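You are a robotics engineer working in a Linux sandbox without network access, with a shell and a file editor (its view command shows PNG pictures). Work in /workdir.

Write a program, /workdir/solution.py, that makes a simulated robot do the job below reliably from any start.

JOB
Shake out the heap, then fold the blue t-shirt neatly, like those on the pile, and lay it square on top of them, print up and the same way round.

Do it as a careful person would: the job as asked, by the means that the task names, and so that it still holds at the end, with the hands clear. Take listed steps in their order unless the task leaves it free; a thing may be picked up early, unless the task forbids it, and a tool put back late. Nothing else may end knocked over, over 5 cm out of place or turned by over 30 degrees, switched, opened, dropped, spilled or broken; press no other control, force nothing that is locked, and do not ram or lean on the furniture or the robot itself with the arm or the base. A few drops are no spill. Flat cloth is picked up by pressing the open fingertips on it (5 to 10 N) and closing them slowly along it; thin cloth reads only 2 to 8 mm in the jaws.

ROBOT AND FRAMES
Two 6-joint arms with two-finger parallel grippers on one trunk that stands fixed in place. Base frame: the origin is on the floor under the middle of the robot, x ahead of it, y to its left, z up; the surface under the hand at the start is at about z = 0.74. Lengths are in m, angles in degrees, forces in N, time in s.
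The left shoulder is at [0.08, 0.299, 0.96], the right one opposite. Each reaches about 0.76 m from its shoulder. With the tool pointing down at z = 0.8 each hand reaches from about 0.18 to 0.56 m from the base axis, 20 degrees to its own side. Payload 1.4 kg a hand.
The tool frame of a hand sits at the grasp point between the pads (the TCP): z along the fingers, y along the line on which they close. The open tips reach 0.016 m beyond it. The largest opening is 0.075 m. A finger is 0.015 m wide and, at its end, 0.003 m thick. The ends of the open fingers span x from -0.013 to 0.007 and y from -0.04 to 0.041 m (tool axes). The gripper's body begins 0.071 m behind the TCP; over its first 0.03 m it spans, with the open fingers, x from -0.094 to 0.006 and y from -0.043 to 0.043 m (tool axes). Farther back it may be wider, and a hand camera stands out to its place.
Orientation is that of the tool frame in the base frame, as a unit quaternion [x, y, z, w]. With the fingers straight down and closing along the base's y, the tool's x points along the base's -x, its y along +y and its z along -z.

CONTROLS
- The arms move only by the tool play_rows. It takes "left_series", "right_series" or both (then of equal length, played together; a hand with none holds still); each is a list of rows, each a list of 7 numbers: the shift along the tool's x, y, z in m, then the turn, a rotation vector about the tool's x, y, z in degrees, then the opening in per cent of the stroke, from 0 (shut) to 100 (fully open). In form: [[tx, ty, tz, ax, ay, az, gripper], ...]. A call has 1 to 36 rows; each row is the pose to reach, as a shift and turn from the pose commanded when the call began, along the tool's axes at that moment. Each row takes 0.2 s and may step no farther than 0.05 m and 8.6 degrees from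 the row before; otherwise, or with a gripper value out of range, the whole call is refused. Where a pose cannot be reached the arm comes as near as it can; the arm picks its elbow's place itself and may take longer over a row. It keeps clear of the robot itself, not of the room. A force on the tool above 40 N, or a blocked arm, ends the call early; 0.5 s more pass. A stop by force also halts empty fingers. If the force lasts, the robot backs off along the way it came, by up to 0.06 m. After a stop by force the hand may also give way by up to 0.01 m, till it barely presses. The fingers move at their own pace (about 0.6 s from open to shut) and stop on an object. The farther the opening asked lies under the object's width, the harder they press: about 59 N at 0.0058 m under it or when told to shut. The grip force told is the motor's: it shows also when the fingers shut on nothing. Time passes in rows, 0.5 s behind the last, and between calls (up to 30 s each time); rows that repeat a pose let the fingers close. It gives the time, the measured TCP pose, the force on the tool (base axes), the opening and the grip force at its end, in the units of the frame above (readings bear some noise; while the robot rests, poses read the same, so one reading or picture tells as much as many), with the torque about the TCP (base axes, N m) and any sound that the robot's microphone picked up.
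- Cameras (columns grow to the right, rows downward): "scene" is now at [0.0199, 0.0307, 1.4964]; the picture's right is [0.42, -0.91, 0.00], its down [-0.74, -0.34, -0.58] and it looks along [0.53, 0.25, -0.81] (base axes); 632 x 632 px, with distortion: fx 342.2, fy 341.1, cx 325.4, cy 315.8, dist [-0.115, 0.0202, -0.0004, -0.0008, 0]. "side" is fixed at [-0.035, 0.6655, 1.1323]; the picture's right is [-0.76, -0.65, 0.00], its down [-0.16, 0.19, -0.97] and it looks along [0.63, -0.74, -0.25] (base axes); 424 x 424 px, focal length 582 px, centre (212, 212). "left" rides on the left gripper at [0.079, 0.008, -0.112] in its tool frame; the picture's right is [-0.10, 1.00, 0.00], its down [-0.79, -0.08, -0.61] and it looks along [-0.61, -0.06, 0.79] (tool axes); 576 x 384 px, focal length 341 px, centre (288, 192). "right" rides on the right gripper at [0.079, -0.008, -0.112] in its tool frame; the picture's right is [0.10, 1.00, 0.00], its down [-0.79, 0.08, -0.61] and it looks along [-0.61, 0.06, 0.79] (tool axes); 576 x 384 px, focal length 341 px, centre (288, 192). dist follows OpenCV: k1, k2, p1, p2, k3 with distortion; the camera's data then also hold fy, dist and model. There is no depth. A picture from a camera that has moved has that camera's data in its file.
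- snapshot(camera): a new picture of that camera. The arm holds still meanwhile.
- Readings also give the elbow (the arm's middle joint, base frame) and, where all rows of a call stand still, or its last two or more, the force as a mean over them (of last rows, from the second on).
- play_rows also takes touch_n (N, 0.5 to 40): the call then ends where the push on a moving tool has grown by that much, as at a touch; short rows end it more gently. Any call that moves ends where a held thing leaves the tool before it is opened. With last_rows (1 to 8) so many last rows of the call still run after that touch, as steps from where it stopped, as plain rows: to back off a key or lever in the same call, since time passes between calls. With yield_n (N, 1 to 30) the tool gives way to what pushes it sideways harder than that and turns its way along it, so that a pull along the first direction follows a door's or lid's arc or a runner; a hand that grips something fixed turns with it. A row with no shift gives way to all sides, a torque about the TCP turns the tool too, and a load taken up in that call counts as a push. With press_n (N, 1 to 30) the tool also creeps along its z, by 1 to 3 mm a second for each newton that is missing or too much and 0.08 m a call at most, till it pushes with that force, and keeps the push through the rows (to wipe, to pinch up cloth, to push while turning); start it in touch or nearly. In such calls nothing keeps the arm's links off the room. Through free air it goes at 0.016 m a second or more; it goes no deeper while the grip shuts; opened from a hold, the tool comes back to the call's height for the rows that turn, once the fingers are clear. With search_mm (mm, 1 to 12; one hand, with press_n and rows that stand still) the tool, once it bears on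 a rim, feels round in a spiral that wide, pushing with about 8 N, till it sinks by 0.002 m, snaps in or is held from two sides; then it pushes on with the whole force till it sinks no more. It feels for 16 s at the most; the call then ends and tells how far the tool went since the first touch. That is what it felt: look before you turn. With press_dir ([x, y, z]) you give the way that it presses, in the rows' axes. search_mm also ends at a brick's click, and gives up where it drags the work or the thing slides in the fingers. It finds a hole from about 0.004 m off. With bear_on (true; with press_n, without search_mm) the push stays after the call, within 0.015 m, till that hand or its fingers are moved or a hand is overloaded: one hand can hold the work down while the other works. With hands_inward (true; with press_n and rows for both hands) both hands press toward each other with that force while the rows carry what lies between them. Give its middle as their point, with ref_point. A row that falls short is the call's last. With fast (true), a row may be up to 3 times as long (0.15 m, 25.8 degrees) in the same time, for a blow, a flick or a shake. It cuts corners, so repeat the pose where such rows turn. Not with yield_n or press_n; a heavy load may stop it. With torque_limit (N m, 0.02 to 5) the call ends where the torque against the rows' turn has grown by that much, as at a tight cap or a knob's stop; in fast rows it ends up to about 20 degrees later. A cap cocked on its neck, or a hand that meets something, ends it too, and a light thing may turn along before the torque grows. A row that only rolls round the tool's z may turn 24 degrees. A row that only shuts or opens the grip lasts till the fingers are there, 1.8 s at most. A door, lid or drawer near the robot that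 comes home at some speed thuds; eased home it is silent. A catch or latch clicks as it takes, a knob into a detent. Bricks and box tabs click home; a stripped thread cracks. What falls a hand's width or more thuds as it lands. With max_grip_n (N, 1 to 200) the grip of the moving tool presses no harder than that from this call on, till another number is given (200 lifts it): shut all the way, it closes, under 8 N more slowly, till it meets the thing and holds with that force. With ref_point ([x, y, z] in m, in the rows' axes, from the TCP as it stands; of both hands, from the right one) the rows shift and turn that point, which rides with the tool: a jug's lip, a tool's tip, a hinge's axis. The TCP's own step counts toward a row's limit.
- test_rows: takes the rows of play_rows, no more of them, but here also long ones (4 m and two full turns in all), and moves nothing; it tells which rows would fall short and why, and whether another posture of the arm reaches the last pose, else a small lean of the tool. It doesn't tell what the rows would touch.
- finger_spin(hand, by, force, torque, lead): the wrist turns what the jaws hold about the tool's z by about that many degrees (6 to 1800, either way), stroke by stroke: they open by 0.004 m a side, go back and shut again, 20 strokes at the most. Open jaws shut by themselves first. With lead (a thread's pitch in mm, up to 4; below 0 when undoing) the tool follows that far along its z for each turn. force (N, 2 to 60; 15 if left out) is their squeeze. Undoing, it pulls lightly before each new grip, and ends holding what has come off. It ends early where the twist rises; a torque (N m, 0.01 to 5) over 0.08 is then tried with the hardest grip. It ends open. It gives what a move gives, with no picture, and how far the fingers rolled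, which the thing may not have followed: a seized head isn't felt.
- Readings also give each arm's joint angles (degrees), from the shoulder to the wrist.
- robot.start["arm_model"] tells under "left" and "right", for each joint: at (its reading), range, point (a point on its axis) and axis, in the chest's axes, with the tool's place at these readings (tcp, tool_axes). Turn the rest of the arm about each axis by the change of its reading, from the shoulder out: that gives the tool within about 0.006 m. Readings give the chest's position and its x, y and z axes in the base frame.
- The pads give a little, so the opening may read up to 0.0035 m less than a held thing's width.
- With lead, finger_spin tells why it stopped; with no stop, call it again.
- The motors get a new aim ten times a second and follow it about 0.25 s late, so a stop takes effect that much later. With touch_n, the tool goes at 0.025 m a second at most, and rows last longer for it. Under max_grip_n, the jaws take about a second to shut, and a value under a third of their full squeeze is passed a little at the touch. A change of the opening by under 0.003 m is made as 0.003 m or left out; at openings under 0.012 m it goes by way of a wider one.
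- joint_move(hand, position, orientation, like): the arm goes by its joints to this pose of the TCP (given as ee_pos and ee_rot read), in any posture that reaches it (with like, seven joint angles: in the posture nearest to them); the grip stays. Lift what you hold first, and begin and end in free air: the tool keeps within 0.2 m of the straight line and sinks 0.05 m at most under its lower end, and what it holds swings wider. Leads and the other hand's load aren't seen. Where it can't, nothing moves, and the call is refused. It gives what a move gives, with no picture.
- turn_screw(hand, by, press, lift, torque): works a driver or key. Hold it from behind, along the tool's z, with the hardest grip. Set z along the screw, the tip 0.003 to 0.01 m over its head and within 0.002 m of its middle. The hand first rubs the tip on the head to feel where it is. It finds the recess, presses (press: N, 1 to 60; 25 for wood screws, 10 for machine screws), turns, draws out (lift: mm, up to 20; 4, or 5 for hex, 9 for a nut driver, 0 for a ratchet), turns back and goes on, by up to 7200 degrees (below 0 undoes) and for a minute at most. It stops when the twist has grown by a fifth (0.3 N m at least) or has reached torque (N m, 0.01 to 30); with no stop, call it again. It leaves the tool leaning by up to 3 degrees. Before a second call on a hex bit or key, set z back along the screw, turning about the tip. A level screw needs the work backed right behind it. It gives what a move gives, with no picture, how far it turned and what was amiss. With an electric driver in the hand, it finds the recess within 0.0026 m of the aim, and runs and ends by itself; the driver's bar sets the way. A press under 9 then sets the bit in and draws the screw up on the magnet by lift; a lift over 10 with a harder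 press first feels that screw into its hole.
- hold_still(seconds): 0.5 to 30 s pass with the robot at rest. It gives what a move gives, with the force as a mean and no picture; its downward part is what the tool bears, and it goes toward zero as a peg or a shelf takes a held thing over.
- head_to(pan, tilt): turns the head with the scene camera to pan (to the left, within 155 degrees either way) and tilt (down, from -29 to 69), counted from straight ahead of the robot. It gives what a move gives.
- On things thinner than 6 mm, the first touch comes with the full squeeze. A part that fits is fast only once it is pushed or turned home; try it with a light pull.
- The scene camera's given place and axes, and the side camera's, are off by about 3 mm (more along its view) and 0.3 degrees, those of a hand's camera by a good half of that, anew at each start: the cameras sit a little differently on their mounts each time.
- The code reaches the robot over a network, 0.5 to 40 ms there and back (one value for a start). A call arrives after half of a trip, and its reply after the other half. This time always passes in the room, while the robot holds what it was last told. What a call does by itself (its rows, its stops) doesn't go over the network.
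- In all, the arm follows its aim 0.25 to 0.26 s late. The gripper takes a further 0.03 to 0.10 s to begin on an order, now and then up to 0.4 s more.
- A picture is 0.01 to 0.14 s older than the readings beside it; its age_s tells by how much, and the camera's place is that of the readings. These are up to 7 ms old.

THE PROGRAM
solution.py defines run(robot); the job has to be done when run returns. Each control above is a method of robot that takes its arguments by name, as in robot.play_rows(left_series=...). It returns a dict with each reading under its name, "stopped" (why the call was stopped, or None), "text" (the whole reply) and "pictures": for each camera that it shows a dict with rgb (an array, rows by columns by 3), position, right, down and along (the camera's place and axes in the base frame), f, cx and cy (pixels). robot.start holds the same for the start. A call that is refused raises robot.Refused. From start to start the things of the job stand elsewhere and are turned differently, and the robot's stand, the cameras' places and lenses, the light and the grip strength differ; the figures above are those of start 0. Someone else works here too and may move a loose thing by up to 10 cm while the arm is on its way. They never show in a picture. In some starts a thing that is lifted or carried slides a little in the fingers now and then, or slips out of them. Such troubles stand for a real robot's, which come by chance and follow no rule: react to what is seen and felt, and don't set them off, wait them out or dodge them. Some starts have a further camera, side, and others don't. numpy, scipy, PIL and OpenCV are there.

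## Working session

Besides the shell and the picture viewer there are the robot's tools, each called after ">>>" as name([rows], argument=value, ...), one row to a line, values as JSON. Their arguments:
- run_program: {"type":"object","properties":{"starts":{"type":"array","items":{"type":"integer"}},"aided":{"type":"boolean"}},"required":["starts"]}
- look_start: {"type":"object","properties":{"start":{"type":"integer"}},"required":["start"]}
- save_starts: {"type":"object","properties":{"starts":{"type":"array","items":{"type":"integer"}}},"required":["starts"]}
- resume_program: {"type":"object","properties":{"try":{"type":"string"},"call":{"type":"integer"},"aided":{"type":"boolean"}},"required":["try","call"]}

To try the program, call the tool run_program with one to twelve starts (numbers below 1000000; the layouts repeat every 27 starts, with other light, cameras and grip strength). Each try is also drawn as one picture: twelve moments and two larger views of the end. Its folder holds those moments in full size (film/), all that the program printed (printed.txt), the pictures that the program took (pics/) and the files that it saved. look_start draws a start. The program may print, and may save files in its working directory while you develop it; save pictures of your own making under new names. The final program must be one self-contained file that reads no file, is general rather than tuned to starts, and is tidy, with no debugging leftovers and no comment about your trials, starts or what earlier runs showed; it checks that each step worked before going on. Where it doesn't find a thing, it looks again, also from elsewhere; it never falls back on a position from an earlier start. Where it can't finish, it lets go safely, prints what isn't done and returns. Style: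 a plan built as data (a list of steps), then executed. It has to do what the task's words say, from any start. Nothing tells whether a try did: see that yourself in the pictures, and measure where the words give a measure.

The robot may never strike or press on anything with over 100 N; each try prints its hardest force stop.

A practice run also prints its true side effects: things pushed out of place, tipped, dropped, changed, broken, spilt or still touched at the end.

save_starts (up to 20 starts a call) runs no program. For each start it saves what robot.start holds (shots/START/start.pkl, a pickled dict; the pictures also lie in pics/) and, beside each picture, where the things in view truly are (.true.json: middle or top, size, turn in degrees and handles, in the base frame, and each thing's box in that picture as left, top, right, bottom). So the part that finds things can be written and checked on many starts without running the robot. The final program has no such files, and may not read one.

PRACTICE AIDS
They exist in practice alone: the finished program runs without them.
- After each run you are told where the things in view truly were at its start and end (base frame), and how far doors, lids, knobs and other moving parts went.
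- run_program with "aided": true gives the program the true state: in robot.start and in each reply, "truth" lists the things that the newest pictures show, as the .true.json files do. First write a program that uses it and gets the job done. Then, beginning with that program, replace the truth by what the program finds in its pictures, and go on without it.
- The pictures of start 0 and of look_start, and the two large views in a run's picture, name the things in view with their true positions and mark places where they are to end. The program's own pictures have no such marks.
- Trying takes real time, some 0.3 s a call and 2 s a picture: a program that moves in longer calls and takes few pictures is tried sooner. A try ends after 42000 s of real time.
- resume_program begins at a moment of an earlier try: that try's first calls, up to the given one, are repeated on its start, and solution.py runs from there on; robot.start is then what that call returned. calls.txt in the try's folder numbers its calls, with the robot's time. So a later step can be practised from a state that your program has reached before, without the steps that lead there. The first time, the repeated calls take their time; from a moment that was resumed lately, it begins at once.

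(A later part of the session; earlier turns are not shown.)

>>> run_program(starts=[0,1,2,3,4,5,6,7,8,9,10,13], aided=true)

```text
start 0: the program ran to its end; ended at 203 s after 115 calls; force stops 0; side effects: open day tee is still touched; picture: runs/010_start0/film.png
truly, at the start (base frame, m): blue t-shirt middle [0.52, 0.261, 0.775], its own corners (two of the hem, then the upper outer ends) [[0.525, 0.341, 0.742], [0.543, 0.266, 0.741], [0.422, 0.244, 0.741], [0.593, 0.322, 0.743]], the middle of its top edge [0.467, 0.17, 0.741], 17% lying open; folded blue t-shirt middle [0.491, -0.302, 0.783], turned -86.0 degrees; folded blue t-shirt middle [0.485, -0.297, 0.762], turned -89.0 degrees
truly, at the end (base frame, m): blue t-shirt middle [0.547, 0.155, 1.06], its own corners (two of the hem, then the upper outer ends) [[0.579, 0.298, 0.814], [0.553, -0.026, 0.845], [0.55, -0.063, 1.189], [0.547, 0.419, 1.202]], the middle of its top edge [0.568, 0.161, 1.085], 16% lying open

start 1: the program ran to its end; ended at 205 s after 105 calls; force stops 0; side effects: none; picture: runs/010_start1/film.png
truly, at the start (base frame, m): blue t-shirt middle [0.448, 0.26, 0.777], its own corners (two of the hem, then the upper outer ends) [[0.38, 0.248, 0.742], [0.425, 0.277, 0.742], [0.559, 0.27, 0.741], [0.434, 0.197, 0.745]], the middle of its top edge [0.482, 0.253, 0.797], 16% lying open; folded blue t-shirt middle [0.435, -0.306, 0.783], turned -104.0 degrees; folded blue t-shirt middle [0.431, -0.3, 0.762], turned -107.0 degrees; shirt board middle [0.426, -0.303, 0.746], turned -105.0 degrees
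truly, at the end (base frame, m): blue t-shirt middle [0.42, 0.165, 0.747], its own corners (two of the hem, then the upper outer ends) [[0.645, 0.313, 0.742], [0.619, -0.02, 0.755], [0.306, -0.058, 0.748], [0.326, 0.424, 0.76]], the middle of its top edge [0.427, 0.175, 0.746], 68% lying open; folded blue t-shirt middle [0.435, -0.306, 0.783], turned -104.0 degrees; folded blue t-shirt middle [0.431, -0.3, 0.762], turned -107.0 degrees; shirt board middle [0.426, -0.303, 0.746], turned -105.0 degrees

start 2: the program ran to its end; ended at 205 s after 105 calls; force stops 0; side effects: none; picture: runs/010_start2/film.png
truly, at the start (base frame, m): blue t-shirt middle [0.448, 0.26, 0.777], its own corners (two of the hem, then the upper outer ends) [[0.38, 0.248, 0.742], [0.425, 0.277, 0.742], [0.559, 0.27, 0.741], [0.434, 0.197, 0.745]], the middle of its top edge [0.482, 0.253, 0.797], 16% lying open; folded blue t-shirt middle [0.433, -0.323, 0.783], turned -113.0 degrees; folded blue t-shirt middle [0.429, -0.316, 0.762], turned -116.0 degrees; shirt board middle [0.423, -0.318, 0.746], turned -114.0 degrees
truly, at the end (base frame, m): blue t-shirt middle [0.386, 0.091, 0.75], its own corners (two of the hem, then the upper outer ends) [[0.547, -0.12, 0.742], [0.284, -0.152, 0.761], [0.325, 0.2, 0.748], [0.578, 0.211, 0.745]], the middle of its top edge [0.392, 0.259, 0.742], 67% lying open; folded blue t-shirt middle [0.433, -0.323, 0.783], turned -113.0 degrees; folded blue t-shirt middle [0.429, -0.316, 0.762], turned -116.0 degrees; shirt board middle [0.423, -0.318, 0.746], turned -114.0 degrees

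start 3: the program ran to its end; ended at 206 s after 115 calls; force stops 0; side effects: none; picture: runs/010_start3/film.png
truly, at the start (base frame, m): blue t-shirt middle [0.498, 0.26, 0.777], its own corners (two of the hem, then the upper outer ends) [[0.43, 0.248, 0.742], [0.475, 0.278, 0.742], [0.609, 0.27, 0.741], [0.484, 0.197, 0.745]], the middle of its top edge [0.532, 0.253, 0.797], 16% lying open; folded blue t-shirt middle [0.489, -0.269, 0.783], turned -79.0 degrees; folded blue t-shirt middle [0.482, -0.264, 0.762], turned -81.0 degrees; shirt board middle [0.478, -0.269, 0.746], turned -80.0 degrees
truly, at the end (base frame, m): blue t-shirt middle [0.41, 0.215, 0.748], its own corners (two of the hem, then the upper outer ends) [[0.335, 0.473, 0.755], [0.316, 0.216, 0.742], [0.304, -0.057, 0.747], [0.608, 0.333, 0.744]], the middle of its top edge [0.544, 0.086, 0.743], 62% lying open

start 4: the program ran to its end; ended at 205 s after 104 calls; force stops 0; side effects: open day tee is still touched; picture: runs/010_start4/film.png
truly, at the start (base frame, m): blue t-shirt middle [0.47, 0.261, 0.775], its own corners (two of the hem, then the upper outer ends) [[0.475, 0.341, 0.742], [0.493, 0.266, 0.741], [0.372, 0.244, 0.741], [0.543, 0.322, 0.743]], the middle of its top edge [0.417, 0.17, 0.741], 17% lying open; folded blue t-shirt middle [0.392, -0.326, 0.783], turned -91.0 degrees; folded blue t-shirt middle [0.386, -0.32, 0.762], turned -93.0 degrees; shirt board middle [0.381, -0.324, 0.746], turned -92.0 degrees
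truly, at the end (base frame, m): blue t-shirt middle [0.425, 0.254, 0.756], its own corners (two of the hem, then the upper outer ends) [[0.473, 0.496, 0.768], [0.484, 0.259, 0.759], [0.417, 0.028, 0.771], [0.516, 0.227, 0.743]], the middle of its top edge [0.476, 0.095, 0.753], 30% lying open; folded blue t-shirt middle [0.392, -0.326, 0.783], turned -91.0 degrees; folded blue t-shirt middle [0.386, -0.32, 0.762], turned -93.0 degrees; shirt board middle [0.381, -0.324, 0.746], turned -92.0 degrees

start 5: the program ran to its end; ended at 207 s after 102 calls; force stops 0; side effects: none; picture: runs/010_start5/film.png
truly, at the start (base frame, m): blue t-shirt middle [0.47, 0.261, 0.775], its own corners (two of the hem, then the upper outer ends) [[0.475, 0.342, 0.742], [0.493, 0.266, 0.741], [0.372, 0.244, 0.741], [0.543, 0.322, 0.743]], the middle of its top edge [0.417, 0.17, 0.741], 17% lying open; folded blue t-shirt middle [0.4, -0.28, 0.783], turned -92.0 degrees; folded blue t-shirt middle [0.394, -0.275, 0.762], turned -94.0 degrees; shirt board middle [0.389, -0.279, 0.746], turned -93.0 degrees
truly, at the end (base frame, m): blue t-shirt middle [0.432, 0.229, 0.75], its own corners (two of the hem, then the upper outer ends) [[0.322, -0.028, 0.745], [0.571, 0.055, 0.742], [0.517, 0.444, 0.749], [0.512, 0.225, 0.741]], the middle of its top edge [0.34, 0.375, 0.748], 51% lying open; folded blue t-shirt middle [0.4, -0.281, 0.783], turned -92.0 degrees; folded blue t-shirt middle [0.394, -0.275, 0.762], turned -94.0 degrees; shirt board middle [0.389, -0.279, 0.746], turned -93.0 degrees

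start 6: the program ran to its end; ended at 172 s after 95 calls; force stops 0; side effects: open day tee is still touched; picture: runs/010_start6/film.png
truly, at the start (base frame, m): blue t-shirt middle [0.47, 0.261, 0.775], its own corners (two of the hem, then the upper outer ends) [[0.475, 0.341, 0.742], [0.493, 0.266, 0.741], [0.372, 0.244, 0.741], [0.543, 0.322, 0.743]], the middle of its top edge [0.417, 0.17, 0.741], 17% lying open; folded blue t-shirt middle [0.441, -0.328, 0.783], turned -109.0 degrees
truly, at the end (base frame, m): blue t-shirt middle [0.5, 0.426, 0.869], its own corners (two of the hem, then the upper outer ends) [[0.527, 0.416, 1.187], [0.415, 0.342, 0.871], [0.466, 0.568, 0.741], [0.534, 0.363, 0.788]], the middle of its top edge [0.528, 0.488, 0.746], 13% lying open
CRASH

start 7: the program ran to its end; ended at 42 s after 59 calls; force stops 0; side effects: none; picture: runs/010_start7/film.png
truly, at the start (base frame, m): blue t-shirt middle [0.52, 0.311, 0.775], its own corners (two of the hem, then the upper outer ends) [[0.525, 0.392, 0.742], [0.543, 0.316, 0.741], [0.422, 0.294, 0.741], [0.593, 0.372, 0.743]], the middle of its top edge [0.467, 0.22, 0.741], 17% lying open; folded blue t-shirt middle [0.476, -0.274, 0.783], turned -79.0 degrees; folded blue t-shirt middle [0.469, -0.27, 0.762], turned -82.0 degrees; shirt board middle [0.465, -0.275, 0.746], turned -80.0 degrees
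truly, at the end (base frame, m): blue t-shirt middle [0.52, 0.311, 0.775], its own corners (two of the hem, then the upper outer ends) [[0.525, 0.392, 0.742], [0.543, 0.316, 0.741], [0.422, 0.294, 0.741], [0.593, 0.372, 0.743]], the middle of its top edge [0.467, 0.22, 0.741], 17% lying open; folded blue t-shirt middle [0.476, -0.274, 0.783], turned -79.0 degrees
Not done: find the table and the pile (the pile is not in sight).

start 8: the program ran to its end; ended at 204 s after 103 calls; force stops 0; side effects: none; picture: runs/010_start8/film.png
truly, at the start (base frame, m): blue t-shirt middle [0.383, 0.284, 0.777], its own corners (two of the hem, then the upper outer ends) [[0.423, 0.341, 0.742], [0.412, 0.288, 0.742], [0.312, 0.199, 0.741], [0.348, 0.339, 0.745]], the middle of its top edge [0.354, 0.265, 0.797], 17% lying open
truly, at the end (base frame, m): blue t-shirt middle [0.408, 0.266, 0.748], its own corners (two of the hem, then the upper outer ends) [[0.289, 0.453, 0.778], [0.494, 0.338, 0.758], [0.317, -0.005, 0.742], [0.583, 0.408, 0.744]], the middle of its top edge [0.553, 0.146, 0.745], 58% lying open

start 9: the program ran to its end; ended at 203 s after 103 calls; force stops 0; side effects: open day tee is still touched; picture: runs/010_start9/film.png
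truly, at the start (base frame, m): blue t-shirt middle [0.472, 0.28, 0.777], its own corners (two of the hem, then the upper outer ends) [[0.54, 0.292, 0.742], [0.495, 0.262, 0.742], [0.361, 0.27, 0.741], [0.486, 0.343, 0.745]], the middle of its top edge [0.438, 0.287, 0.797], 17% lying open; folded blue t-shirt middle [0.409, -0.284, 0.783], turned -98.0 degrees; folded blue t-shirt middle [0.403, -0.278, 0.762], turned -101.0 degrees; shirt board middle [0.398, -0.282, 0.746], turned -100.0 degrees
truly, at the end (base frame, m): blue t-shirt middle [0.539, 0.126, 1.108], its own corners (two of the hem, then the upper outer ends) [[0.549, 0.425, 1.182], [0.581, 0.182, 1.017], [0.495, -0.08, 1.097], [0.575, 0.149, 0.919]], the middle of its top edge [0.533, -0.03, 1.085], 21% lying open

start 10: the program ran to its end; ended at 203 s after 112 calls; force stops 0; side effects: none; picture: runs/010_start10/film.png
truly, at the start (base frame, m): blue t-shirt middle [0.448, 0.31, 0.777], its own corners (two of the hem, then the upper outer ends) [[0.38, 0.298, 0.742], [0.425, 0.328, 0.742], [0.559, 0.32, 0.741], [0.434, 0.247, 0.745]], the middle of its top edge [0.482, 0.303, 0.797], 16% lying open; folded blue t-shirt middle [0.401, -0.295, 0.783], turned -94.0 degrees; folded blue t-shirt middle [0.395, -0.288, 0.762], turned -97.0 degrees; shirt board middle [0.39, -0.292, 0.746], turned -95.0 degrees
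truly, at the end (base frame, m): blue t-shirt middle [0.419, 0.247, 0.754], its own corners (two of the hem, then the upper outer ends) [[0.39, -0.001, 0.744], [0.538, 0.064, 0.742], [0.437, 0.316, 0.741], [0.481, 0.345, 0.759]], the middle of its top edge [0.312, 0.381, 0.742], 52% lying open; folded blue t-shirt middle [0.401, -0.295, 0.783], turned -94.0 degrees; folded blue t-shirt middle [0.395, -0.288, 0.762], turned -97.0 degrees; shirt board middle [0.39, -0.292, 0.746], turned -95.0 degrees

start 13: the program ran to its end; ended at 201 s after 112 calls; force stops 0; side effects: none; picture: runs/010_start13/film.png
truly, at the start (base frame, m): blue t-shirt middle [0.383, 0.284, 0.777], its own corners (two of the hem, then the upper outer ends) [[0.423, 0.341, 0.742], [0.412, 0.288, 0.742], [0.312, 0.199, 0.741], [0.348, 0.339, 0.745]], the middle of its top edge [0.355, 0.265, 0.797], 17% lying open
truly, at the end (base frame, m): blue t-shirt middle [0.445, 0.274, 0.75], its own corners (two of the hem, then the upper outer ends) [[0.339, 0.01, 0.748], [0.537, 0.245, 0.756], [0.299, 0.46, 0.751], [0.599, 0.138, 0.746]], the middle of its top edge [0.559, 0.409, 0.745], 54% lying open
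```

```bash
cd /workdir/runs; for s in 0 1 2 3 4 5; do echo "=== $s"; grep -E "STEP|TROUBLE|area|misfit|corner \[|TIME|Error|strip|packet|STOP|TEXT" 010_start$s/log.txt | grep -v "LOOK" | cut -c1-190; done
```

```text
=== 0
STEP find the table and the pile t 0.0
      TEXT ["left joints allow a turn about the tool's z of: [120.0, -130.0]", "right joints allow a turn about the tool's z of: [130.0, -110.0]"]
STEP shake out the heap t 3.5
      TEXT ["left joints allow a turn about the tool's z of: [120.0, -120.0]"]
      TEXT ["left joints allow a turn about the tool's z of: [120.0, -120.0]"]
      TEXT ["left joints allow a turn about the tool's z of: [110.0, -110.0]"]
      TEXT ["left joints allow a turn about the tool's z of: [110.0, -110.0]"]
      TEXT ["left joints allow a turn about the tool's z of: [120.0, -120.0]"]
      TEXT ["left joints allow a turn about the tool's z of: [120.0, -120.0]"]
STEP spread the shirt t 19.2
      TEXT ["left joints allow a turn about the tool's z of: [120.0, -130.0]"]
      TEXT ["left joints allow a turn about the tool's z of: [120.0, -120.0]"]
      TEXT ["left joints allow a turn about the tool's z of: [120.0, -120.0]"]
      TEXT ["left joints allow a turn about the tool's z of: [110.0, -110.0]"]
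      TEXT ["left joints allow a turn about the tool's z of: [110.0, -110.0]"]
      TEXT ["left joints allow a turn about the tool's z of: [120.0, -120.0]"]
      TEXT ["right joints allow a turn about the tool's z of: [120.0, -120.0]"]
      TEXT ["right joints allow a turn about the tool's z of: [120.0, -120.0]"]
      TEXT ["left joints allow a turn about the tool's z of: [120.0, -120.0]", "right joints allow a turn about the tool's z of: [120.0, -120.0]"]
      TEXT ["left joints allow a turn about the tool's z of: [120.0, -120.0]", "right joints allow a turn about the tool's z of: [120.0, -120.0]"]
      TEXT ["left joints allow a turn about the tool's z of: [120.0, -120.0]", "right joints allow a turn about the tool's z of: [120.0, -120.0]"]
      TEXT ["left joints allow a turn about the tool's z of: [120.0, -120.0]", "right joints allow a turn about the tool's z of: [120.0, -120.0]"]
      TEXT ["left joints allow a turn about the tool's z of: [120.0, -120.0]", "right joints allow a turn about the tool's z of: [120.0, -120.0]"]
      TEXT ["left joints allow a turn about the tool's z of: [120.0, -130.0]", "right joints allow a turn about the tool's z of: [130.0, -120.0]"]
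  corner [0.656 0.07 ] score 2.92 to left 0.494 to right 0.372
STEP lay it on its face and fold one side in t 48.5
      TEXT ["left joints allow a turn about the tool's z of: [120.0, -120.0]", "right joints allow a turn about the tool's z of: [120.0, -120.0]"]
      TEXT ["left joints allow a turn about the tool's z of: [120.0, -120.0]", "right joints allow a turn about the tool's z of: [120.0, -120.0]"]
TROUBLE the right hand holds no cloth
      TEXT ["left joints allow a turn about the tool's z of: [120.0, -120.0]", "right joints allow a turn about the tool's z of: [120.0, -120.0]"]
      TEXT ["left joints allow a turn about the tool's z of: [120.0, -130.0]", "right joints allow a turn about the tool's z of: [130.0, -120.0]"]
STEP spread the shirt t 57.3
      TEXT ["left joints allow a turn about the tool's z of: [120.0, -120.0]"]
      TEXT ["left joints allow a turn about the tool's z of: [120.0, -120.0]"]
      TEXT ["left joints allow a turn about the tool's z of: [110.0, -110.0]"]
      TEXT ["left joints allow a turn about the tool's z of: [110.0, -110.0]"]
      TEXT ["left joints allow a turn about the tool's z of: [120.0, -120.0]"]
      TEXT ["right joints allow a turn about the tool's z of: [120.0, -120.0]"]
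      TEXT ["right joints allow a turn about the tool's z of: [120.0, -120.0]"]
TROUBLE the right hand holds no cloth
      TEXT ["left joints allow a turn about the tool's z of: [120.0, -120.0]", "right joints allow a turn about the tool's z of: [120.0, -120.0]"]
      TEXT ["left joints allow a turn about the tool's z of: [120.0, -130.0]", "right joints allow a turn about the tool's z of: [130.0, -120.0]"]
STEP spread the shirt t 78.4
      TEXT ["left joints allow a turn about the tool's z of: [120.0, -120.0]"]
      TEXT ["left joints allow a turn about the tool's z of: [120.0, -120.0]"]
      TEXT ["left joints allow a turn about the tool's z of: [110.0, -110.0]"]
      TEXT ["left joints allow a turn about the tool's z of: [110.0, -110.0]"]
      TEXT ["left joints allow a turn about the tool's z of: [120.0, -120.0]"]
      TEXT ["right joints allow a turn about the tool's z of: [120.0, -120.0]"]
      TEXT ["right joints allow a turn about the tool's z of: [120.0, -120.0]"]
      TEXT ["left joints allow a turn about the tool's z of: [120.0, -120.0]", "right joints allow a turn about the tool's z of: [120.0, -120.0]"]
      TEXT ["left joints allow a turn about the tool's z of: [120.0, -120.0]", "right joints allow a turn about the tool's z of: [120.0, -120.0]"]
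      TEXT ["left joints allow a turn about the tool's z of: [120.0, -120.0]", "right joints allow a turn about the tool's z of: [120.0, -120.0]"]
      TEXT ["left joints allow a turn about the tool's z of: [120.0, -120.0]", "right joints allow a turn about the tool's z of: [120.0, -120.0]"]
      TEXT ["left joints allow a turn about the tool's z of: [120.0, -120.0]", "right joints allow a turn about the tool's z of: [120.0, -120.0]"]
      TEXT ["left joints allow a turn about the tool's z of: [120.0, -130.0]", "right joints allow a turn about the tool's z of: [130.0, -110.0]"]
  corner [0.568 0.394] score 2.12 to left 0.244 to right 0.506
  corner [0.586 0.03 ] score 0.59 to left 0.456 to right 0.287
      TEXT ["left joints allow a turn about the tool's z of: [120.0, -120.0]"]
      TEXT ["left joints allow a turn about the tool's z of: [120.0, -120.0]"]
      TEXT ["left joints allow a turn about the tool's z of: [110.0, -110.0]"]
      TEXT ["left joints allow a turn about the tool's z of: [110.0, -110.0]"]
      TEXT ["left joints allow a turn about the tool's z of: [120.0, -120.0]"]
      TEXT ["right joints allow a turn about the tool's z of: [120.0, -120.0]"]
      TEXT ["right joints allow a turn about the tool's z of: [120.0, -120.0]"]
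      TEXT ["left joints allow a turn about the tool's z of: [120.0, -120.0]", "right joints allow a turn about the tool's z of: [120.0, -120.0]"]
      TEXT ["left joints allow a turn about the tool's z of: [120.0, -120.0]", "right joints allow a turn about the tool's z of: [120.0, -120.0]"]
      TEXT ["left joints allow a turn about the tool's z of: [120.0, -120.0]", "right joints allow a turn about the tool's z of: [120.0, -120.0]"]
      TEXT ["left joints allow a turn about the tool's z of: [120.0, -120.0]", "right joints allow a turn about the tool's z of: [120.0, -120.0]"]
      TEXT ["left joints allow a turn about the tool's z of: [120.0, -120.0]", "right joints allow a turn about the tool's z of: [120.0, -120.0]"]
      TEXT ["left joints allow a turn about the tool's z of: [120.0, -130.0]", "right joints allow a turn about the tool's z of: [130.0, -120.0]"]
  corner [0.614 0.072] score 2.65 to left 0.490 to right 0.339
STEP lay it on its face and fold one side in t 136.2
      TEXT ["left joints allow a turn about the tool's z of: [120.0, -120.0]", "right joints allow a turn about the tool's z of: [120.0, -120.0]"]
      TEXT ["left joints allow a turn about the tool's z of: [120.0, -120.0]", "right joints allow a turn about the tool's z of: [120.0, -120.0]"]
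      TEXT ["left joints allow a turn about the tool's z of: [120.0, -120.0]", "right joints allow a turn about the tool's z of: [120.0, -120.0]"]
      TEXT ["left joints allow a turn about the tool's z of: [120.0, -120.0]", "right joints allow a turn about the tool's z of: [120.0, -120.0]"]
      TEXT ["left joints allow a turn about the tool's z of: [120.0, -120.0]", "right joints allow a turn about the tool's z of: [120.0, -120.0]"]
      TEXT ["left joints allow a turn about the tool's z of: [130.0, -120.0]", "right joints allow a turn about the tool's z of: [120.0, -120.0]"]
  drawn misfit inf [0.396 0.336] -84.0 1.0 area 0.08915999999999999 ink 421 646
      TEXT ["left joints allow a turn about the tool's z of: [120.0, -120.0]", "right joints allow a turn about the tool's z of: [120.0, -120.0]"]
      TEXT ["left joints allow a turn about the tool's z of: [120.0, -120.0]", "right joints allow a turn about the tool's z of: [120.0, -120.0]"]
TROUBLE the shirt does not lie flat
      TEXT ["left joints allow a turn about the tool's z of: [120.0, -130.0]", "right joints allow a turn about the tool's z of: [130.0, -110.0]"]
STEP spread the shirt t 155.0
  area 0.162 side misfit [(0.006, -1.0), (0.008, 1.0), (0.0102, -1.0), (0.0116, -1.0), (0.0137, 1.0), (0.0146, 1.0)] True
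      TEXT ["left joints allow a turn about the tool's z of: [120.0, -120.0]"]
      TEXT ["left joints allow a turn about the tool's z of: [120.0, -120.0]"]
      TEXT ["left joints allow a turn about the tool's z of: [110.0, -110.0]"]
      TEXT ["left joints allow a turn about the tool's z of: [110.0, -110.0]"]
      TEXT ["left joints allow a turn about the tool's z of: [120.0, -120.0]"]
      TEXT ["right joints allow a turn about the tool's z of: [120.0, -120.0]"]
      TEXT ["right joints allow a turn about the tool's z of: [120.0, -120.0]"]
      TEXT ["left joints allow a turn about the tool's z of: [120.0, -120.0]", "right joints allow a turn about the tool's z of: [120.0, -120.0]"]
      TEXT ["left joints allow a turn about the tool's z of: [120.0, -120.0]", "right joints allow a turn about the tool's z of: [120.0, -120.0]"]
      TEXT ["left joints allow a turn about the tool's z of: [120.0, -120.0]", "right joints allow a turn about the tool's z of: [120.0, -120.0]"]
      TEXT ["left joints allow a turn about the tool's z of: [120.0, -120.0]", "right joints allow a turn about the tool's z of: [120.0, -120.0]"]
      TEXT ["left joints allow a turn about the tool's z of: [120.0, -120.0]", "right joints allow a turn about the tool's z of: [120.0, -120.0]"]
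      TEXT ["left joints allow a turn about the tool's z of: [120.0, -130.0]", "right joints allow a turn about the tool's z of: [130.0, -110.0]"]
  area 0.117 side misfit [(0.0061, -1.0), (0.0101, 1.0), (0.0109, 1.0), (0.0121, -1.0), (0.0123, 1.0), (0.0141, -1.0)] True
  body misfit 0.0090 angle 76
  corner [0.656 0.286] score 3.11 to left 0.361 to right 0.493
  corner [ 0.548 -0.038] score 0.53 to left 0.516 to right 0.243
  corner [0.548 0.296] score 0.49 to left 0.260 to right 0.431
  corner [0.616 0.042] score 0.47 to left 0.483 to right 0.326
      TEXT ["left joints allow a turn about the tool's z of: [120.0, -120.0]"]
      TEXT ["left joints allow a turn about the tool's z of: [120.0, -120.0]"]
      TEXT ["left joints allow a turn about the tool's z of: [110.0, -110.0]"]
      TEXT ["left joints allow a turn about the tool's z of: [110.0, -110.0]"]
      TEXT ["left joints allow a turn about the tool's z of: [120.0, -120.0]"]
      TEXT ["right joints allow a turn about the tool's z of: [120.0, -120.0]"]
      TEXT ["right joints allow a turn about the tool's z of: [120.0, -120.0]"]
      TEXT ["left joints allow a turn about the tool's z of: [120.0, -120.0]", "right joints allow a turn about the tool's z of: [120.0, -120.0]"]
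TIME UP
=== 1
STEP find the table and the pile t 0.0
      TEXT ["left joints allow a turn about the tool's z of: [120.0, -130.0]", "right joints allow a turn about the tool's z of: [130.0, -120.0]"]
STEP shake out the heap t 3.6
      TEXT ["left joints allow a turn about the tool's z of: [120.0, -120.0]"]
      TEXT ["left joints allow a turn about the tool's z of: [120.0, -120.0]"]
      TEXT ["left joints allow a turn about the tool's z of: [110.0, -110.0]"]
      TEXT ["left joints allow a turn about the tool's z of: [110.0, -110.0]"]
      TEXT ["left joints allow a turn about the tool's z of: [120.0, -120.0]"]
      TEXT ["left joints allow a turn about the tool's z of: [120.0, -120.0]"]
STEP spread the shirt t 24.1
      TEXT ["left joints allow a turn about the tool's z of: [120.0, -130.0]"]
      TEXT ["left joints allow a turn about the tool's z of: [120.0, -120.0]"]
      TEXT ["left joints allow a turn about the tool's z of: [120.0, -120.0]"]
      TEXT ["left joints allow a turn about the tool's z of: [110.0, -110.0]"]
      TEXT ["left joints allow a turn about the tool's z of: [110.0, -110.0]"]
      TEXT ["left joints allow a turn about the tool's z of: [120.0, -120.0]"]
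      TEXT ["right joints allow a turn about the tool's z of: [120.0, -120.0]"]
      TEXT ["right joints allow a turn about the tool's z of: [120.0, -120.0]"]
      TEXT ["left joints allow a turn about the tool's z of: [120.0, -120.0]", "right joints allow a turn about the tool's z of: [120.0, -120.0]"]
      TEXT ["left joints allow a turn about the tool's z of: [120.0, -120.0]", "right joints allow a turn about the tool's z of: [120.0, -120.0]"]
      TEXT ["left joints allow a turn about the tool's z of: [120.0, -120.0]", "right joints allow a turn about the tool's z of: [120.0, -120.0]"]
      TEXT ["left joints allow a turn about the tool's z of: [120.0, -120.0]", "right joints allow a turn about the tool's z of: [120.0, -120.0]"]
      TEXT ["left joints allow a turn about the tool's z of: [120.0, -120.0]", "right joints allow a turn about the tool's z of: [120.0, -120.0]"]
      TEXT ["left joints allow a turn about the tool's z of: [120.0, -130.0]", "right joints allow a turn about the tool's z of: [130.0, -120.0]"]
  corner [0.438 0.368] score 1.84 to left 0.128 to right 0.424
  corner [0.55 0.09] score 1.01 to left 0.388 to right 0.278
  corner [0.47  0.294] score 0.47 to left 0.188 to right 0.369
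  corner [0.304 0.28 ] score 0.37 to left 0.119 to right 0.313
      TEXT ["left joints allow a turn about the tool's z of: [120.0, -120.0]"]
      TEXT ["left joints allow a turn about the tool's z of: [120.0, -120.0]"]
      TEXT ["left joints allow a turn about the tool's z of: [110.0, -110.0]"]
      TEXT ["left joints allow a turn about the tool's z of: [110.0, -110.0]"]
      TEXT ["left joints allow a turn about the tool's z of: [120.0, -120.0]"]
      TEXT ["right joints allow a turn about the tool's z of: [120.0, -120.0]"]
      TEXT ["right joints allow a turn about the tool's z of: [120.0, -120.0]"]
      TEXT ["left joints allow a turn about the tool's z of: [120.0, -120.0]", "right joints allow a turn about the tool's z of: [120.0, -120.0]"]
      TEXT ["left joints allow a turn about the tool's z of: [120.0, -120.0]", "right joints allow a turn about the tool's z of: [120.0, -120.0]"]
      TEXT ["left joints allow a turn about the tool's z of: [120.0, -120.0]", "right joints allow a turn about the tool's z of: [120.0, -120.0]"]
      TEXT ["left joints allow a turn about the tool's z of: [120.0, -120.0]", "right joints allow a turn about the tool's z of: [120.0, -120.0]"]
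      TEXT ["left joints allow a turn about the tool's z of: [120.0, -130.0]", "right joints allow a turn about the tool's z of: [130.0, -120.0]"]
  corner [0.57  0.294] score 2.33 to left 0.275 to right 0.423
< truncated lines 159-497 >
...he tool's z of: [120.0, -120.0]"]
      TEXT ["right joints allow a turn about the tool's z of: [120.0, -120.0]"]
      TEXT ["left joints allow a turn about the tool's z of: [120.0, -120.0]", "right joints allow a turn about the tool's z of: [120.0, -120.0]"]
      TEXT ["left joints allow a turn about the tool's z of: [120.0, -120.0]", "right joints allow a turn about the tool's z of: [120.0, -120.0]"]
      TEXT ["left joints allow a turn about the tool's z of: [120.0, -120.0]", "right joints allow a turn about the tool's z of: [120.0, -120.0]"]
      TEXT ["left joints allow a turn about the tool's z of: [120.0, -120.0]", "right joints allow a turn about the tool's z of: [120.0, -120.0]"]
      TEXT ["left joints allow a turn about the tool's z of: [120.0, -120.0]", "right joints allow a turn about the tool's z of: [120.0, -120.0]"]
      TEXT ["left joints allow a turn about the tool's z of: [120.0, -130.0]", "right joints allow a turn about the tool's z of: [130.0, -110.0]"]
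  corner [0.608 0.322] score 3.12 to left 0.310 to right 0.494
  corner [0.51  0.004] score 1.26 to left 0.463 to right 0.224
  corner [0.504 0.342] score 0.49 to left 0.206 to right 0.454
  corner [0.55  0.084] score 0.32 to left 0.413 to right 0.293
  corner [0.298 0.27 ] score 0.28 to left 0.155 to right 0.331
  corner [0.53  0.048] score 0.22 to left 0.433 to right 0.258
      TEXT ["left joints allow a turn about the tool's z of: [120.0, -120.0]"]
      TEXT ["left joints allow a turn about the tool's z of: [120.0, -120.0]"]
      TEXT ["left joints allow a turn about the tool's z of: [110.0, -110.0]"]
      TEXT ["left joints allow a turn about the tool's z of: [110.0, -110.0]"]
      TEXT ["left joints allow a turn about the tool's z of: [120.0, -120.0]"]
      TEXT ["right joints allow a turn about the tool's z of: [120.0, -120.0]"]
      TEXT ["right joints allow a turn about the tool's z of: [120.0, -120.0]"]
      TEXT ["left joints allow a turn about the tool's z of: [120.0, -120.0]", "right joints allow a turn about the tool's z of: [120.0, -120.0]"]
      TEXT ["left joints allow a turn about the tool's z of: [120.0, -120.0]", "right joints allow a turn about the tool's z of: [120.0, -120.0]"]
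      TEXT ["left joints allow a turn about the tool's z of: [120.0, -120.0]", "right joints allow a turn about the tool's z of: [120.0, -120.0]"]
      TEXT ["left joints allow a turn about the tool's z of: [120.0, -120.0]", "right joints allow a turn about the tool's z of: [120.0, -120.0]"]
      TEXT ["left joints allow a turn about the tool's z of: [120.0, -120.0]", "right joints allow a turn about the tool's z of: [120.0, -120.0]"]
      TEXT ["left joints allow a turn about the tool's z of: [120.0, -130.0]", "right joints allow a turn about the tool's z of: [130.0, -120.0]"]
  corner [ 0.56  -0.026] score 3.20 to left 0.516 to right 0.263
STEP lay it on its face and fold one side in t 168.8
      TEXT ["left joints allow a turn about the tool's z of: [70.0, -120.0]", "right joints allow a turn about the tool's z of: [120.0, -120.0]"]
      TEXT ["left joints allow a turn about the tool's z of: [100.0, -120.0]", "right joints allow a turn about the tool's z of: [120.0, -120.0]"]
      TEXT ["left joints allow a turn about the tool's z of: [110.0, -110.0]", "right joints allow a turn about the tool's z of: [120.0, -120.0]"]
      TEXT ["left joints allow a turn about the tool's z of: [110.0, -120.0]", "right joints allow a turn about the tool's z of: [120.0, -120.0]"]
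      TEXT ["left joints allow a turn about the tool's z of: [130.0, -120.0]", "right joints allow a turn about the tool's z of: [120.0, -120.0]"]
  drawn misfit 0.0113 [0.01  0.248] 300.0 1.0 area 0.028295999999999998 ink 0 0
      TEXT ["left joints allow a turn about the tool's z of: [120.0, -120.0]", "right joints allow a turn about the tool's z of: [120.0, -120.0]"]
      TEXT ["left joints allow a turn about the tool's z of: [120.0, -120.0]", "right joints allow a turn about the tool's z of: [120.0, -120.0]"]
TROUBLE the shirt does not lie flat
      TEXT ["left joints allow a turn about the tool's z of: [120.0, -130.0]", "right joints allow a turn about the tool's z of: [130.0, -110.0]"]
STEP spread the shirt t 191.7
  area 0.121 side misfit [(0.0113, 1.0), (0.0126, 1.0), (0.0126, -1.0), (0.0139, 1.0), (0.015, -1.0), (0.0159, -1.0)] False
      TEXT ["left joints allow a turn about the tool's z of: [120.0, -120.0]"]
      TEXT ["left joints allow a turn about the tool's z of: [120.0, -120.0]"]
      TEXT ["left joints allow a turn about the tool's z of: [110.0, -110.0]"]
      TEXT ["left joints allow a turn about the tool's z of: [110.0, -110.0]"]
      TEXT ["left joints allow a turn about the tool's z of: [120.0, -120.0]"]
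TIME UP
=== 5
STEP find the table and the pile t 0.0
      TEXT ["left joints allow a turn about the tool's z of: [120.0, -130.0]", "right joints allow a turn about the tool's z of: [130.0, -120.0]"]
STEP shake out the heap t 3.5
      TEXT ["left joints allow a turn about the tool's z of: [120.0, -120.0]"]
      TEXT ["left joints allow a turn about the tool's z of: [120.0, -120.0]"]
      TEXT ["left joints allow a turn about the tool's z of: [110.0, -110.0]"]
      TEXT ["left joints allow a turn about the tool's z of: [110.0, -110.0]"]
      TEXT ["left joints allow a turn about the tool's z of: [120.0, -120.0]"]
      TEXT ["left joints allow a turn about the tool's z of: [120.0, -120.0]"]
STEP spread the shirt t 24.0
      TEXT ["left joints allow a turn about the tool's z of: [110.0, -130.0]"]
      TEXT ["left joints allow a turn about the tool's z of: [120.0, -120.0]"]
      TEXT ["left joints allow a turn about the tool's z of: [120.0, -120.0]"]
      TEXT ["left joints allow a turn about the tool's z of: [110.0, -110.0]"]
      TEXT ["left joints allow a turn about the tool's z of: [110.0, -110.0]"]
      TEXT ["left joints allow a turn about the tool's z of: [120.0, -120.0]"]
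      TEXT ["right joints allow a turn about the tool's z of: [120.0, -120.0]"]
      TEXT ["right joints allow a turn about the tool's z of: [120.0, -120.0]"]
      TEXT ["left joints allow a turn about the tool's z of: [120.0, -120.0]", "right joints allow a turn about the tool's z of: [120.0, -120.0]"]
      TEXT ["left joints allow a turn about the tool's z of: [120.0, -120.0]", "right joints allow a turn about the tool's z of: [120.0, -120.0]"]
      TEXT ["left joints allow a turn about the tool's z of: [120.0, -120.0]", "right joints allow a turn about the tool's z of: [120.0, -120.0]"]
      TEXT ["left joints allow a turn about the tool's z of: [120.0, -120.0]", "right joints allow a turn about the tool's z of: [120.0, -120.0]"]
      TEXT ["left joints allow a turn about the tool's z of: [120.0, -130.0]", "right joints allow a turn about the tool's z of: [130.0, -110.0]"]
  corner [0.61  0.044] score 3.03 to left 0.482 to right 0.326
STEP lay it on its face and fold one side in t 59.0
      TEXT ["left joints allow a turn about the tool's z of: [120.0, -120.0]", "right joints allow a turn about the tool's z of: [120.0, -120.0]"]
      TEXT ["left joints allow a turn about the tool's z of: [120.0, -120.0]", "right joints allow a turn about the tool's z of: [120.0, -120.0]"]
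      TEXT ["left joints allow a turn about the tool's z of: [120.0, -120.0]", "right joints allow a turn about the tool's z of: [120.0, -120.0]"]
      TEXT ["left joints allow a turn about the tool's z of: [120.0, -120.0]", "right joints allow a turn about the tool's z of: [120.0, -120.0]"]
      TEXT ["left joints allow a turn about the tool's z of: [120.0, -120.0]", "right joints allow a turn about the tool's z of: [120.0, -120.0]"]
      TEXT ["left joints allow a turn about the tool's z of: [130.0, -120.0]", "right joints allow a turn about the tool's z of: [120.0, -120.0]"]
  drawn misfit inf [0.38  0.352] -80.0 1.0 area 0.06122 ink 0 0
      TEXT ["left joints allow a turn about the tool's z of: [120.0, -120.0]", "right joints allow a turn about the tool's z of: [120.0, -120.0]"]
      TEXT ["left joints allow a turn about the tool's z of: [120.0, -120.0]", "right joints allow a turn about the tool's z of: [120.0, -120.0]"]
TROUBLE the shirt does not lie flat
      TEXT ["left joints allow a turn about the tool's z of: [120.0, -130.0]", "right joints allow a turn about the tool's z of: [130.0, -120.0]"]
STEP spread the shirt t 82.3
  area 0.131 side misfit [(0.0114, 1.0), (0.0114, 1.0), (0.0117, -1.0), (0.012, -1.0), (0.012, -1.0), (0.0125, 1.0)] False
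      TEXT ["left joints allow a turn about the tool's z of: [120.0, -120.0]"]
      TEXT ["left joints allow a turn about the tool's z of: [120.0, -120.0]"]
      TEXT ["left joints allow a turn about the tool's z of: [110.0, -110.0]"]
      TEXT ["left joints allow a turn about the tool's z of: [110.0, -110.0]"]
      TEXT ["left joints allow a turn about the tool's z of: [120.0, -120.0]"]
      TEXT ["right joints allow a turn about the tool's z of: [120.0, -120.0]"]
      TEXT ["right joints allow a turn about the tool's z of: [120.0, -120.0]"]
      TEXT ["left joints allow a turn about the tool's z of: [120.0, -120.0]", "right joints allow a turn about the tool's z of: [120.0, -120.0]"]
      TEXT ["left joints allow a turn about the tool's z of: [120.0, -120.0]", "right joints allow a turn about the tool's z of: [120.0, -120.0]"]
      TEXT ["left joints allow a turn about the tool's z of: [120.0, -120.0]", "right joints allow a turn about the tool's z of: [120.0, -120.0]"]
      TEXT ["left joints allow a turn about the tool's z of: [120.0, -120.0]", "right joints allow a turn about the tool's z of: [120.0, -120.0]"]
      TEXT ["left joints allow a turn about the tool's z of: [120.0, -120.0]", "right joints allow a turn about the tool's z of: [120.0, -120.0]"]
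      TEXT ["left joints allow a turn about the tool's z of: [120.0, -130.0]", "right joints allow a turn about the tool's z of: [130.0, -120.0]"]
  area 0.118 side misfit [(0.0089, -1.0), (0.01, 1.0), (0.0103, 1.0), (0.0105, -1.0), (0.0118, -1.0), (0.0154, 1.0)] True
  body misfit 0.0092 angle 338
  corner [0.646 0.302] score 3.18 to left 0.347 to right 0.496
  corner [ 0.522 -0.014] score 1.12 to left 0.476 to right 0.226
  corner [0.322 0.114] score 0.71 to left 0.302 to right 0.168
  corner [0.546 0.324] score 0.43 to left 0.246 to right 0.450
      TEXT ["left joints allow a turn about the tool's z of: [120.0, -120.0]"]
      TEXT ["left joints allow a turn about the tool's z of: [120.0, -120.0]"]
      TEXT ["left joints allow a turn about the tool's z of: [110.0, -110.0]"]
      TEXT ["left joints allow a turn about the tool's z of: [110.0, -110.0]"]
      TEXT ["left joints allow a turn about the tool's z of: [120.0, -120.0]"]
      TEXT ["right joints allow a turn about the tool's z of: [120.0, -120.0]"]
      TEXT ["right joints allow a turn about the tool's z of: [120.0, -120.0]"]
      TEXT ["left joints allow a turn about the tool's z of: [120.0, -120.0]", "right joints allow a turn about the tool's z of: [120.0, -120.0]"]
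      TEXT ["left joints allow a turn about the tool's z of: [120.0, -120.0]", "right joints allow a turn about the tool's z of: [120.0, -120.0]"]
      TEXT ["left joints allow a turn about the tool's z of: [120.0, -120.0]", "right joints allow a turn about the tool's z of: [120.0, -120.0]"]
      TEXT ["left joints allow a turn about the tool's z of: [120.0, -120.0]", "right joints allow a turn about the tool's z of: [120.0, -120.0]"]
      TEXT ["left joints allow a turn about the tool's z of: [120.0, -120.0]", "right joints allow a turn about the tool's z of: [120.0, -120.0]"]
      TEXT ["left joints allow a turn about the tool's z of: [120.0, -130.0]", "right joints allow a turn about the tool's z of: [130.0, -120.0]"]
  corner [ 0.556 -0.048] score 2.85 to left 0.523 to right 0.254
  corner [ 0.394 -0.076] score 0.93 to left 0.499 to right 0.095
  corner [0.57  0.198] score 0.85 to left 0.334 to right 0.366
  corner [0.516 0.302] score 0.52 to left 0.229 to right 0.414
      TEXT ["left joints allow a turn about the tool's z of: [120.0, -120.0]"]
      TEXT ["left joints allow a turn about the tool's z of: [120.0, -120.0]"]
      TEXT ["left joints allow a turn about the tool's z of: [110.0, -110.0]"]
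      TEXT ["left joints allow a turn about the tool's z of: [110.0, -110.0]"]
      TEXT ["left joints allow a turn about the tool's z of: [120.0, -120.0]"]
      TEXT ["right joints allow a turn about the tool's z of: [120.0, -120.0]"]
      TEXT ["right joints allow a turn about the tool's z of: [120.0, -120.0]"]
      TEXT ["left joints allow a turn about the tool's z of: [120.0, -120.0]", "right joints allow a turn about the tool's z of: [120.0, -120.0]"]
      TEXT ["left joints allow a turn about the tool's z of: [120.0, -120.0]", "right joints allow a turn about the tool's z of: [120.0, -120.0]"]
      TEXT ["left joints allow a turn about the tool's z of: [120.0, -120.0]", "right joints allow a turn about the tool's z of: [120.0, -120.0]"]
      TEXT ["left joints allow a turn about the tool's z of: [120.0, -120.0]", "right joints allow a turn about the tool's z of: [120.0, -120.0]"]
      TEXT ["left joints allow a turn about the tool's z of: [120.0, -130.0]", "right joints allow a turn about the tool's z of: [130.0, -120.0]"]
  corner [0.24 0.23] score 1.16 to left 0.190 to right 0.279
  corner [ 0.454 -0.036] score 0.73 to left 0.466 to right 0.155
  corner [0.238 0.128] score 0.44 to left 0.288 to right 0.181
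  corner [0.464 0.064] score 0.40 to left 0.376 to right 0.196
      TEXT ["left joints allow a turn about the tool's z of: [120.0, -130.0]"]
      TEXT ["left joints allow a turn about the tool's z of: [110.0, -130.0]"]
      TEXT ["left joints allow a turn about the tool's z of: [110.0, -110.0]"]
      TEXT ["left joints allow a turn about the tool's z of: [110.0, -110.0]"]
      TEXT ["left joints allow a turn about the tool's z of: [120.0, -120.0]"]
      TEXT ["right joints allow a turn about the tool's z of: [120.0, -120.0]"]
      TEXT ["right joints allow a turn about the tool's z of: [120.0, -120.0]"]
      TEXT ["left joints allow a turn about the tool's z of: [120.0, -120.0]", "right joints allow a turn about the tool's z of: [120.0, -120.0]"]
      TEXT ["left joints allow a turn about the tool's z of: [120.0, -120.0]", "right joints allow a turn about the tool's z of: [120.0, -120.0]"]
      TEXT ["left joints allow a turn about the tool's z of: [120.0, -120.0]", "right joints allow a turn about the tool's z of: [120.0, -120.0]"]
      TEXT ["left joints allow a turn about the tool's z of: [120.0, -120.0]", "right joints allow a turn about the tool's z of: [120.0, -120.0]"]
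      TEXT ["left joints allow a turn about the tool's z of: [120.0, -130.0]", "right joints allow a turn about the tool's z of: [130.0, -120.0]"]
TIME UP
```

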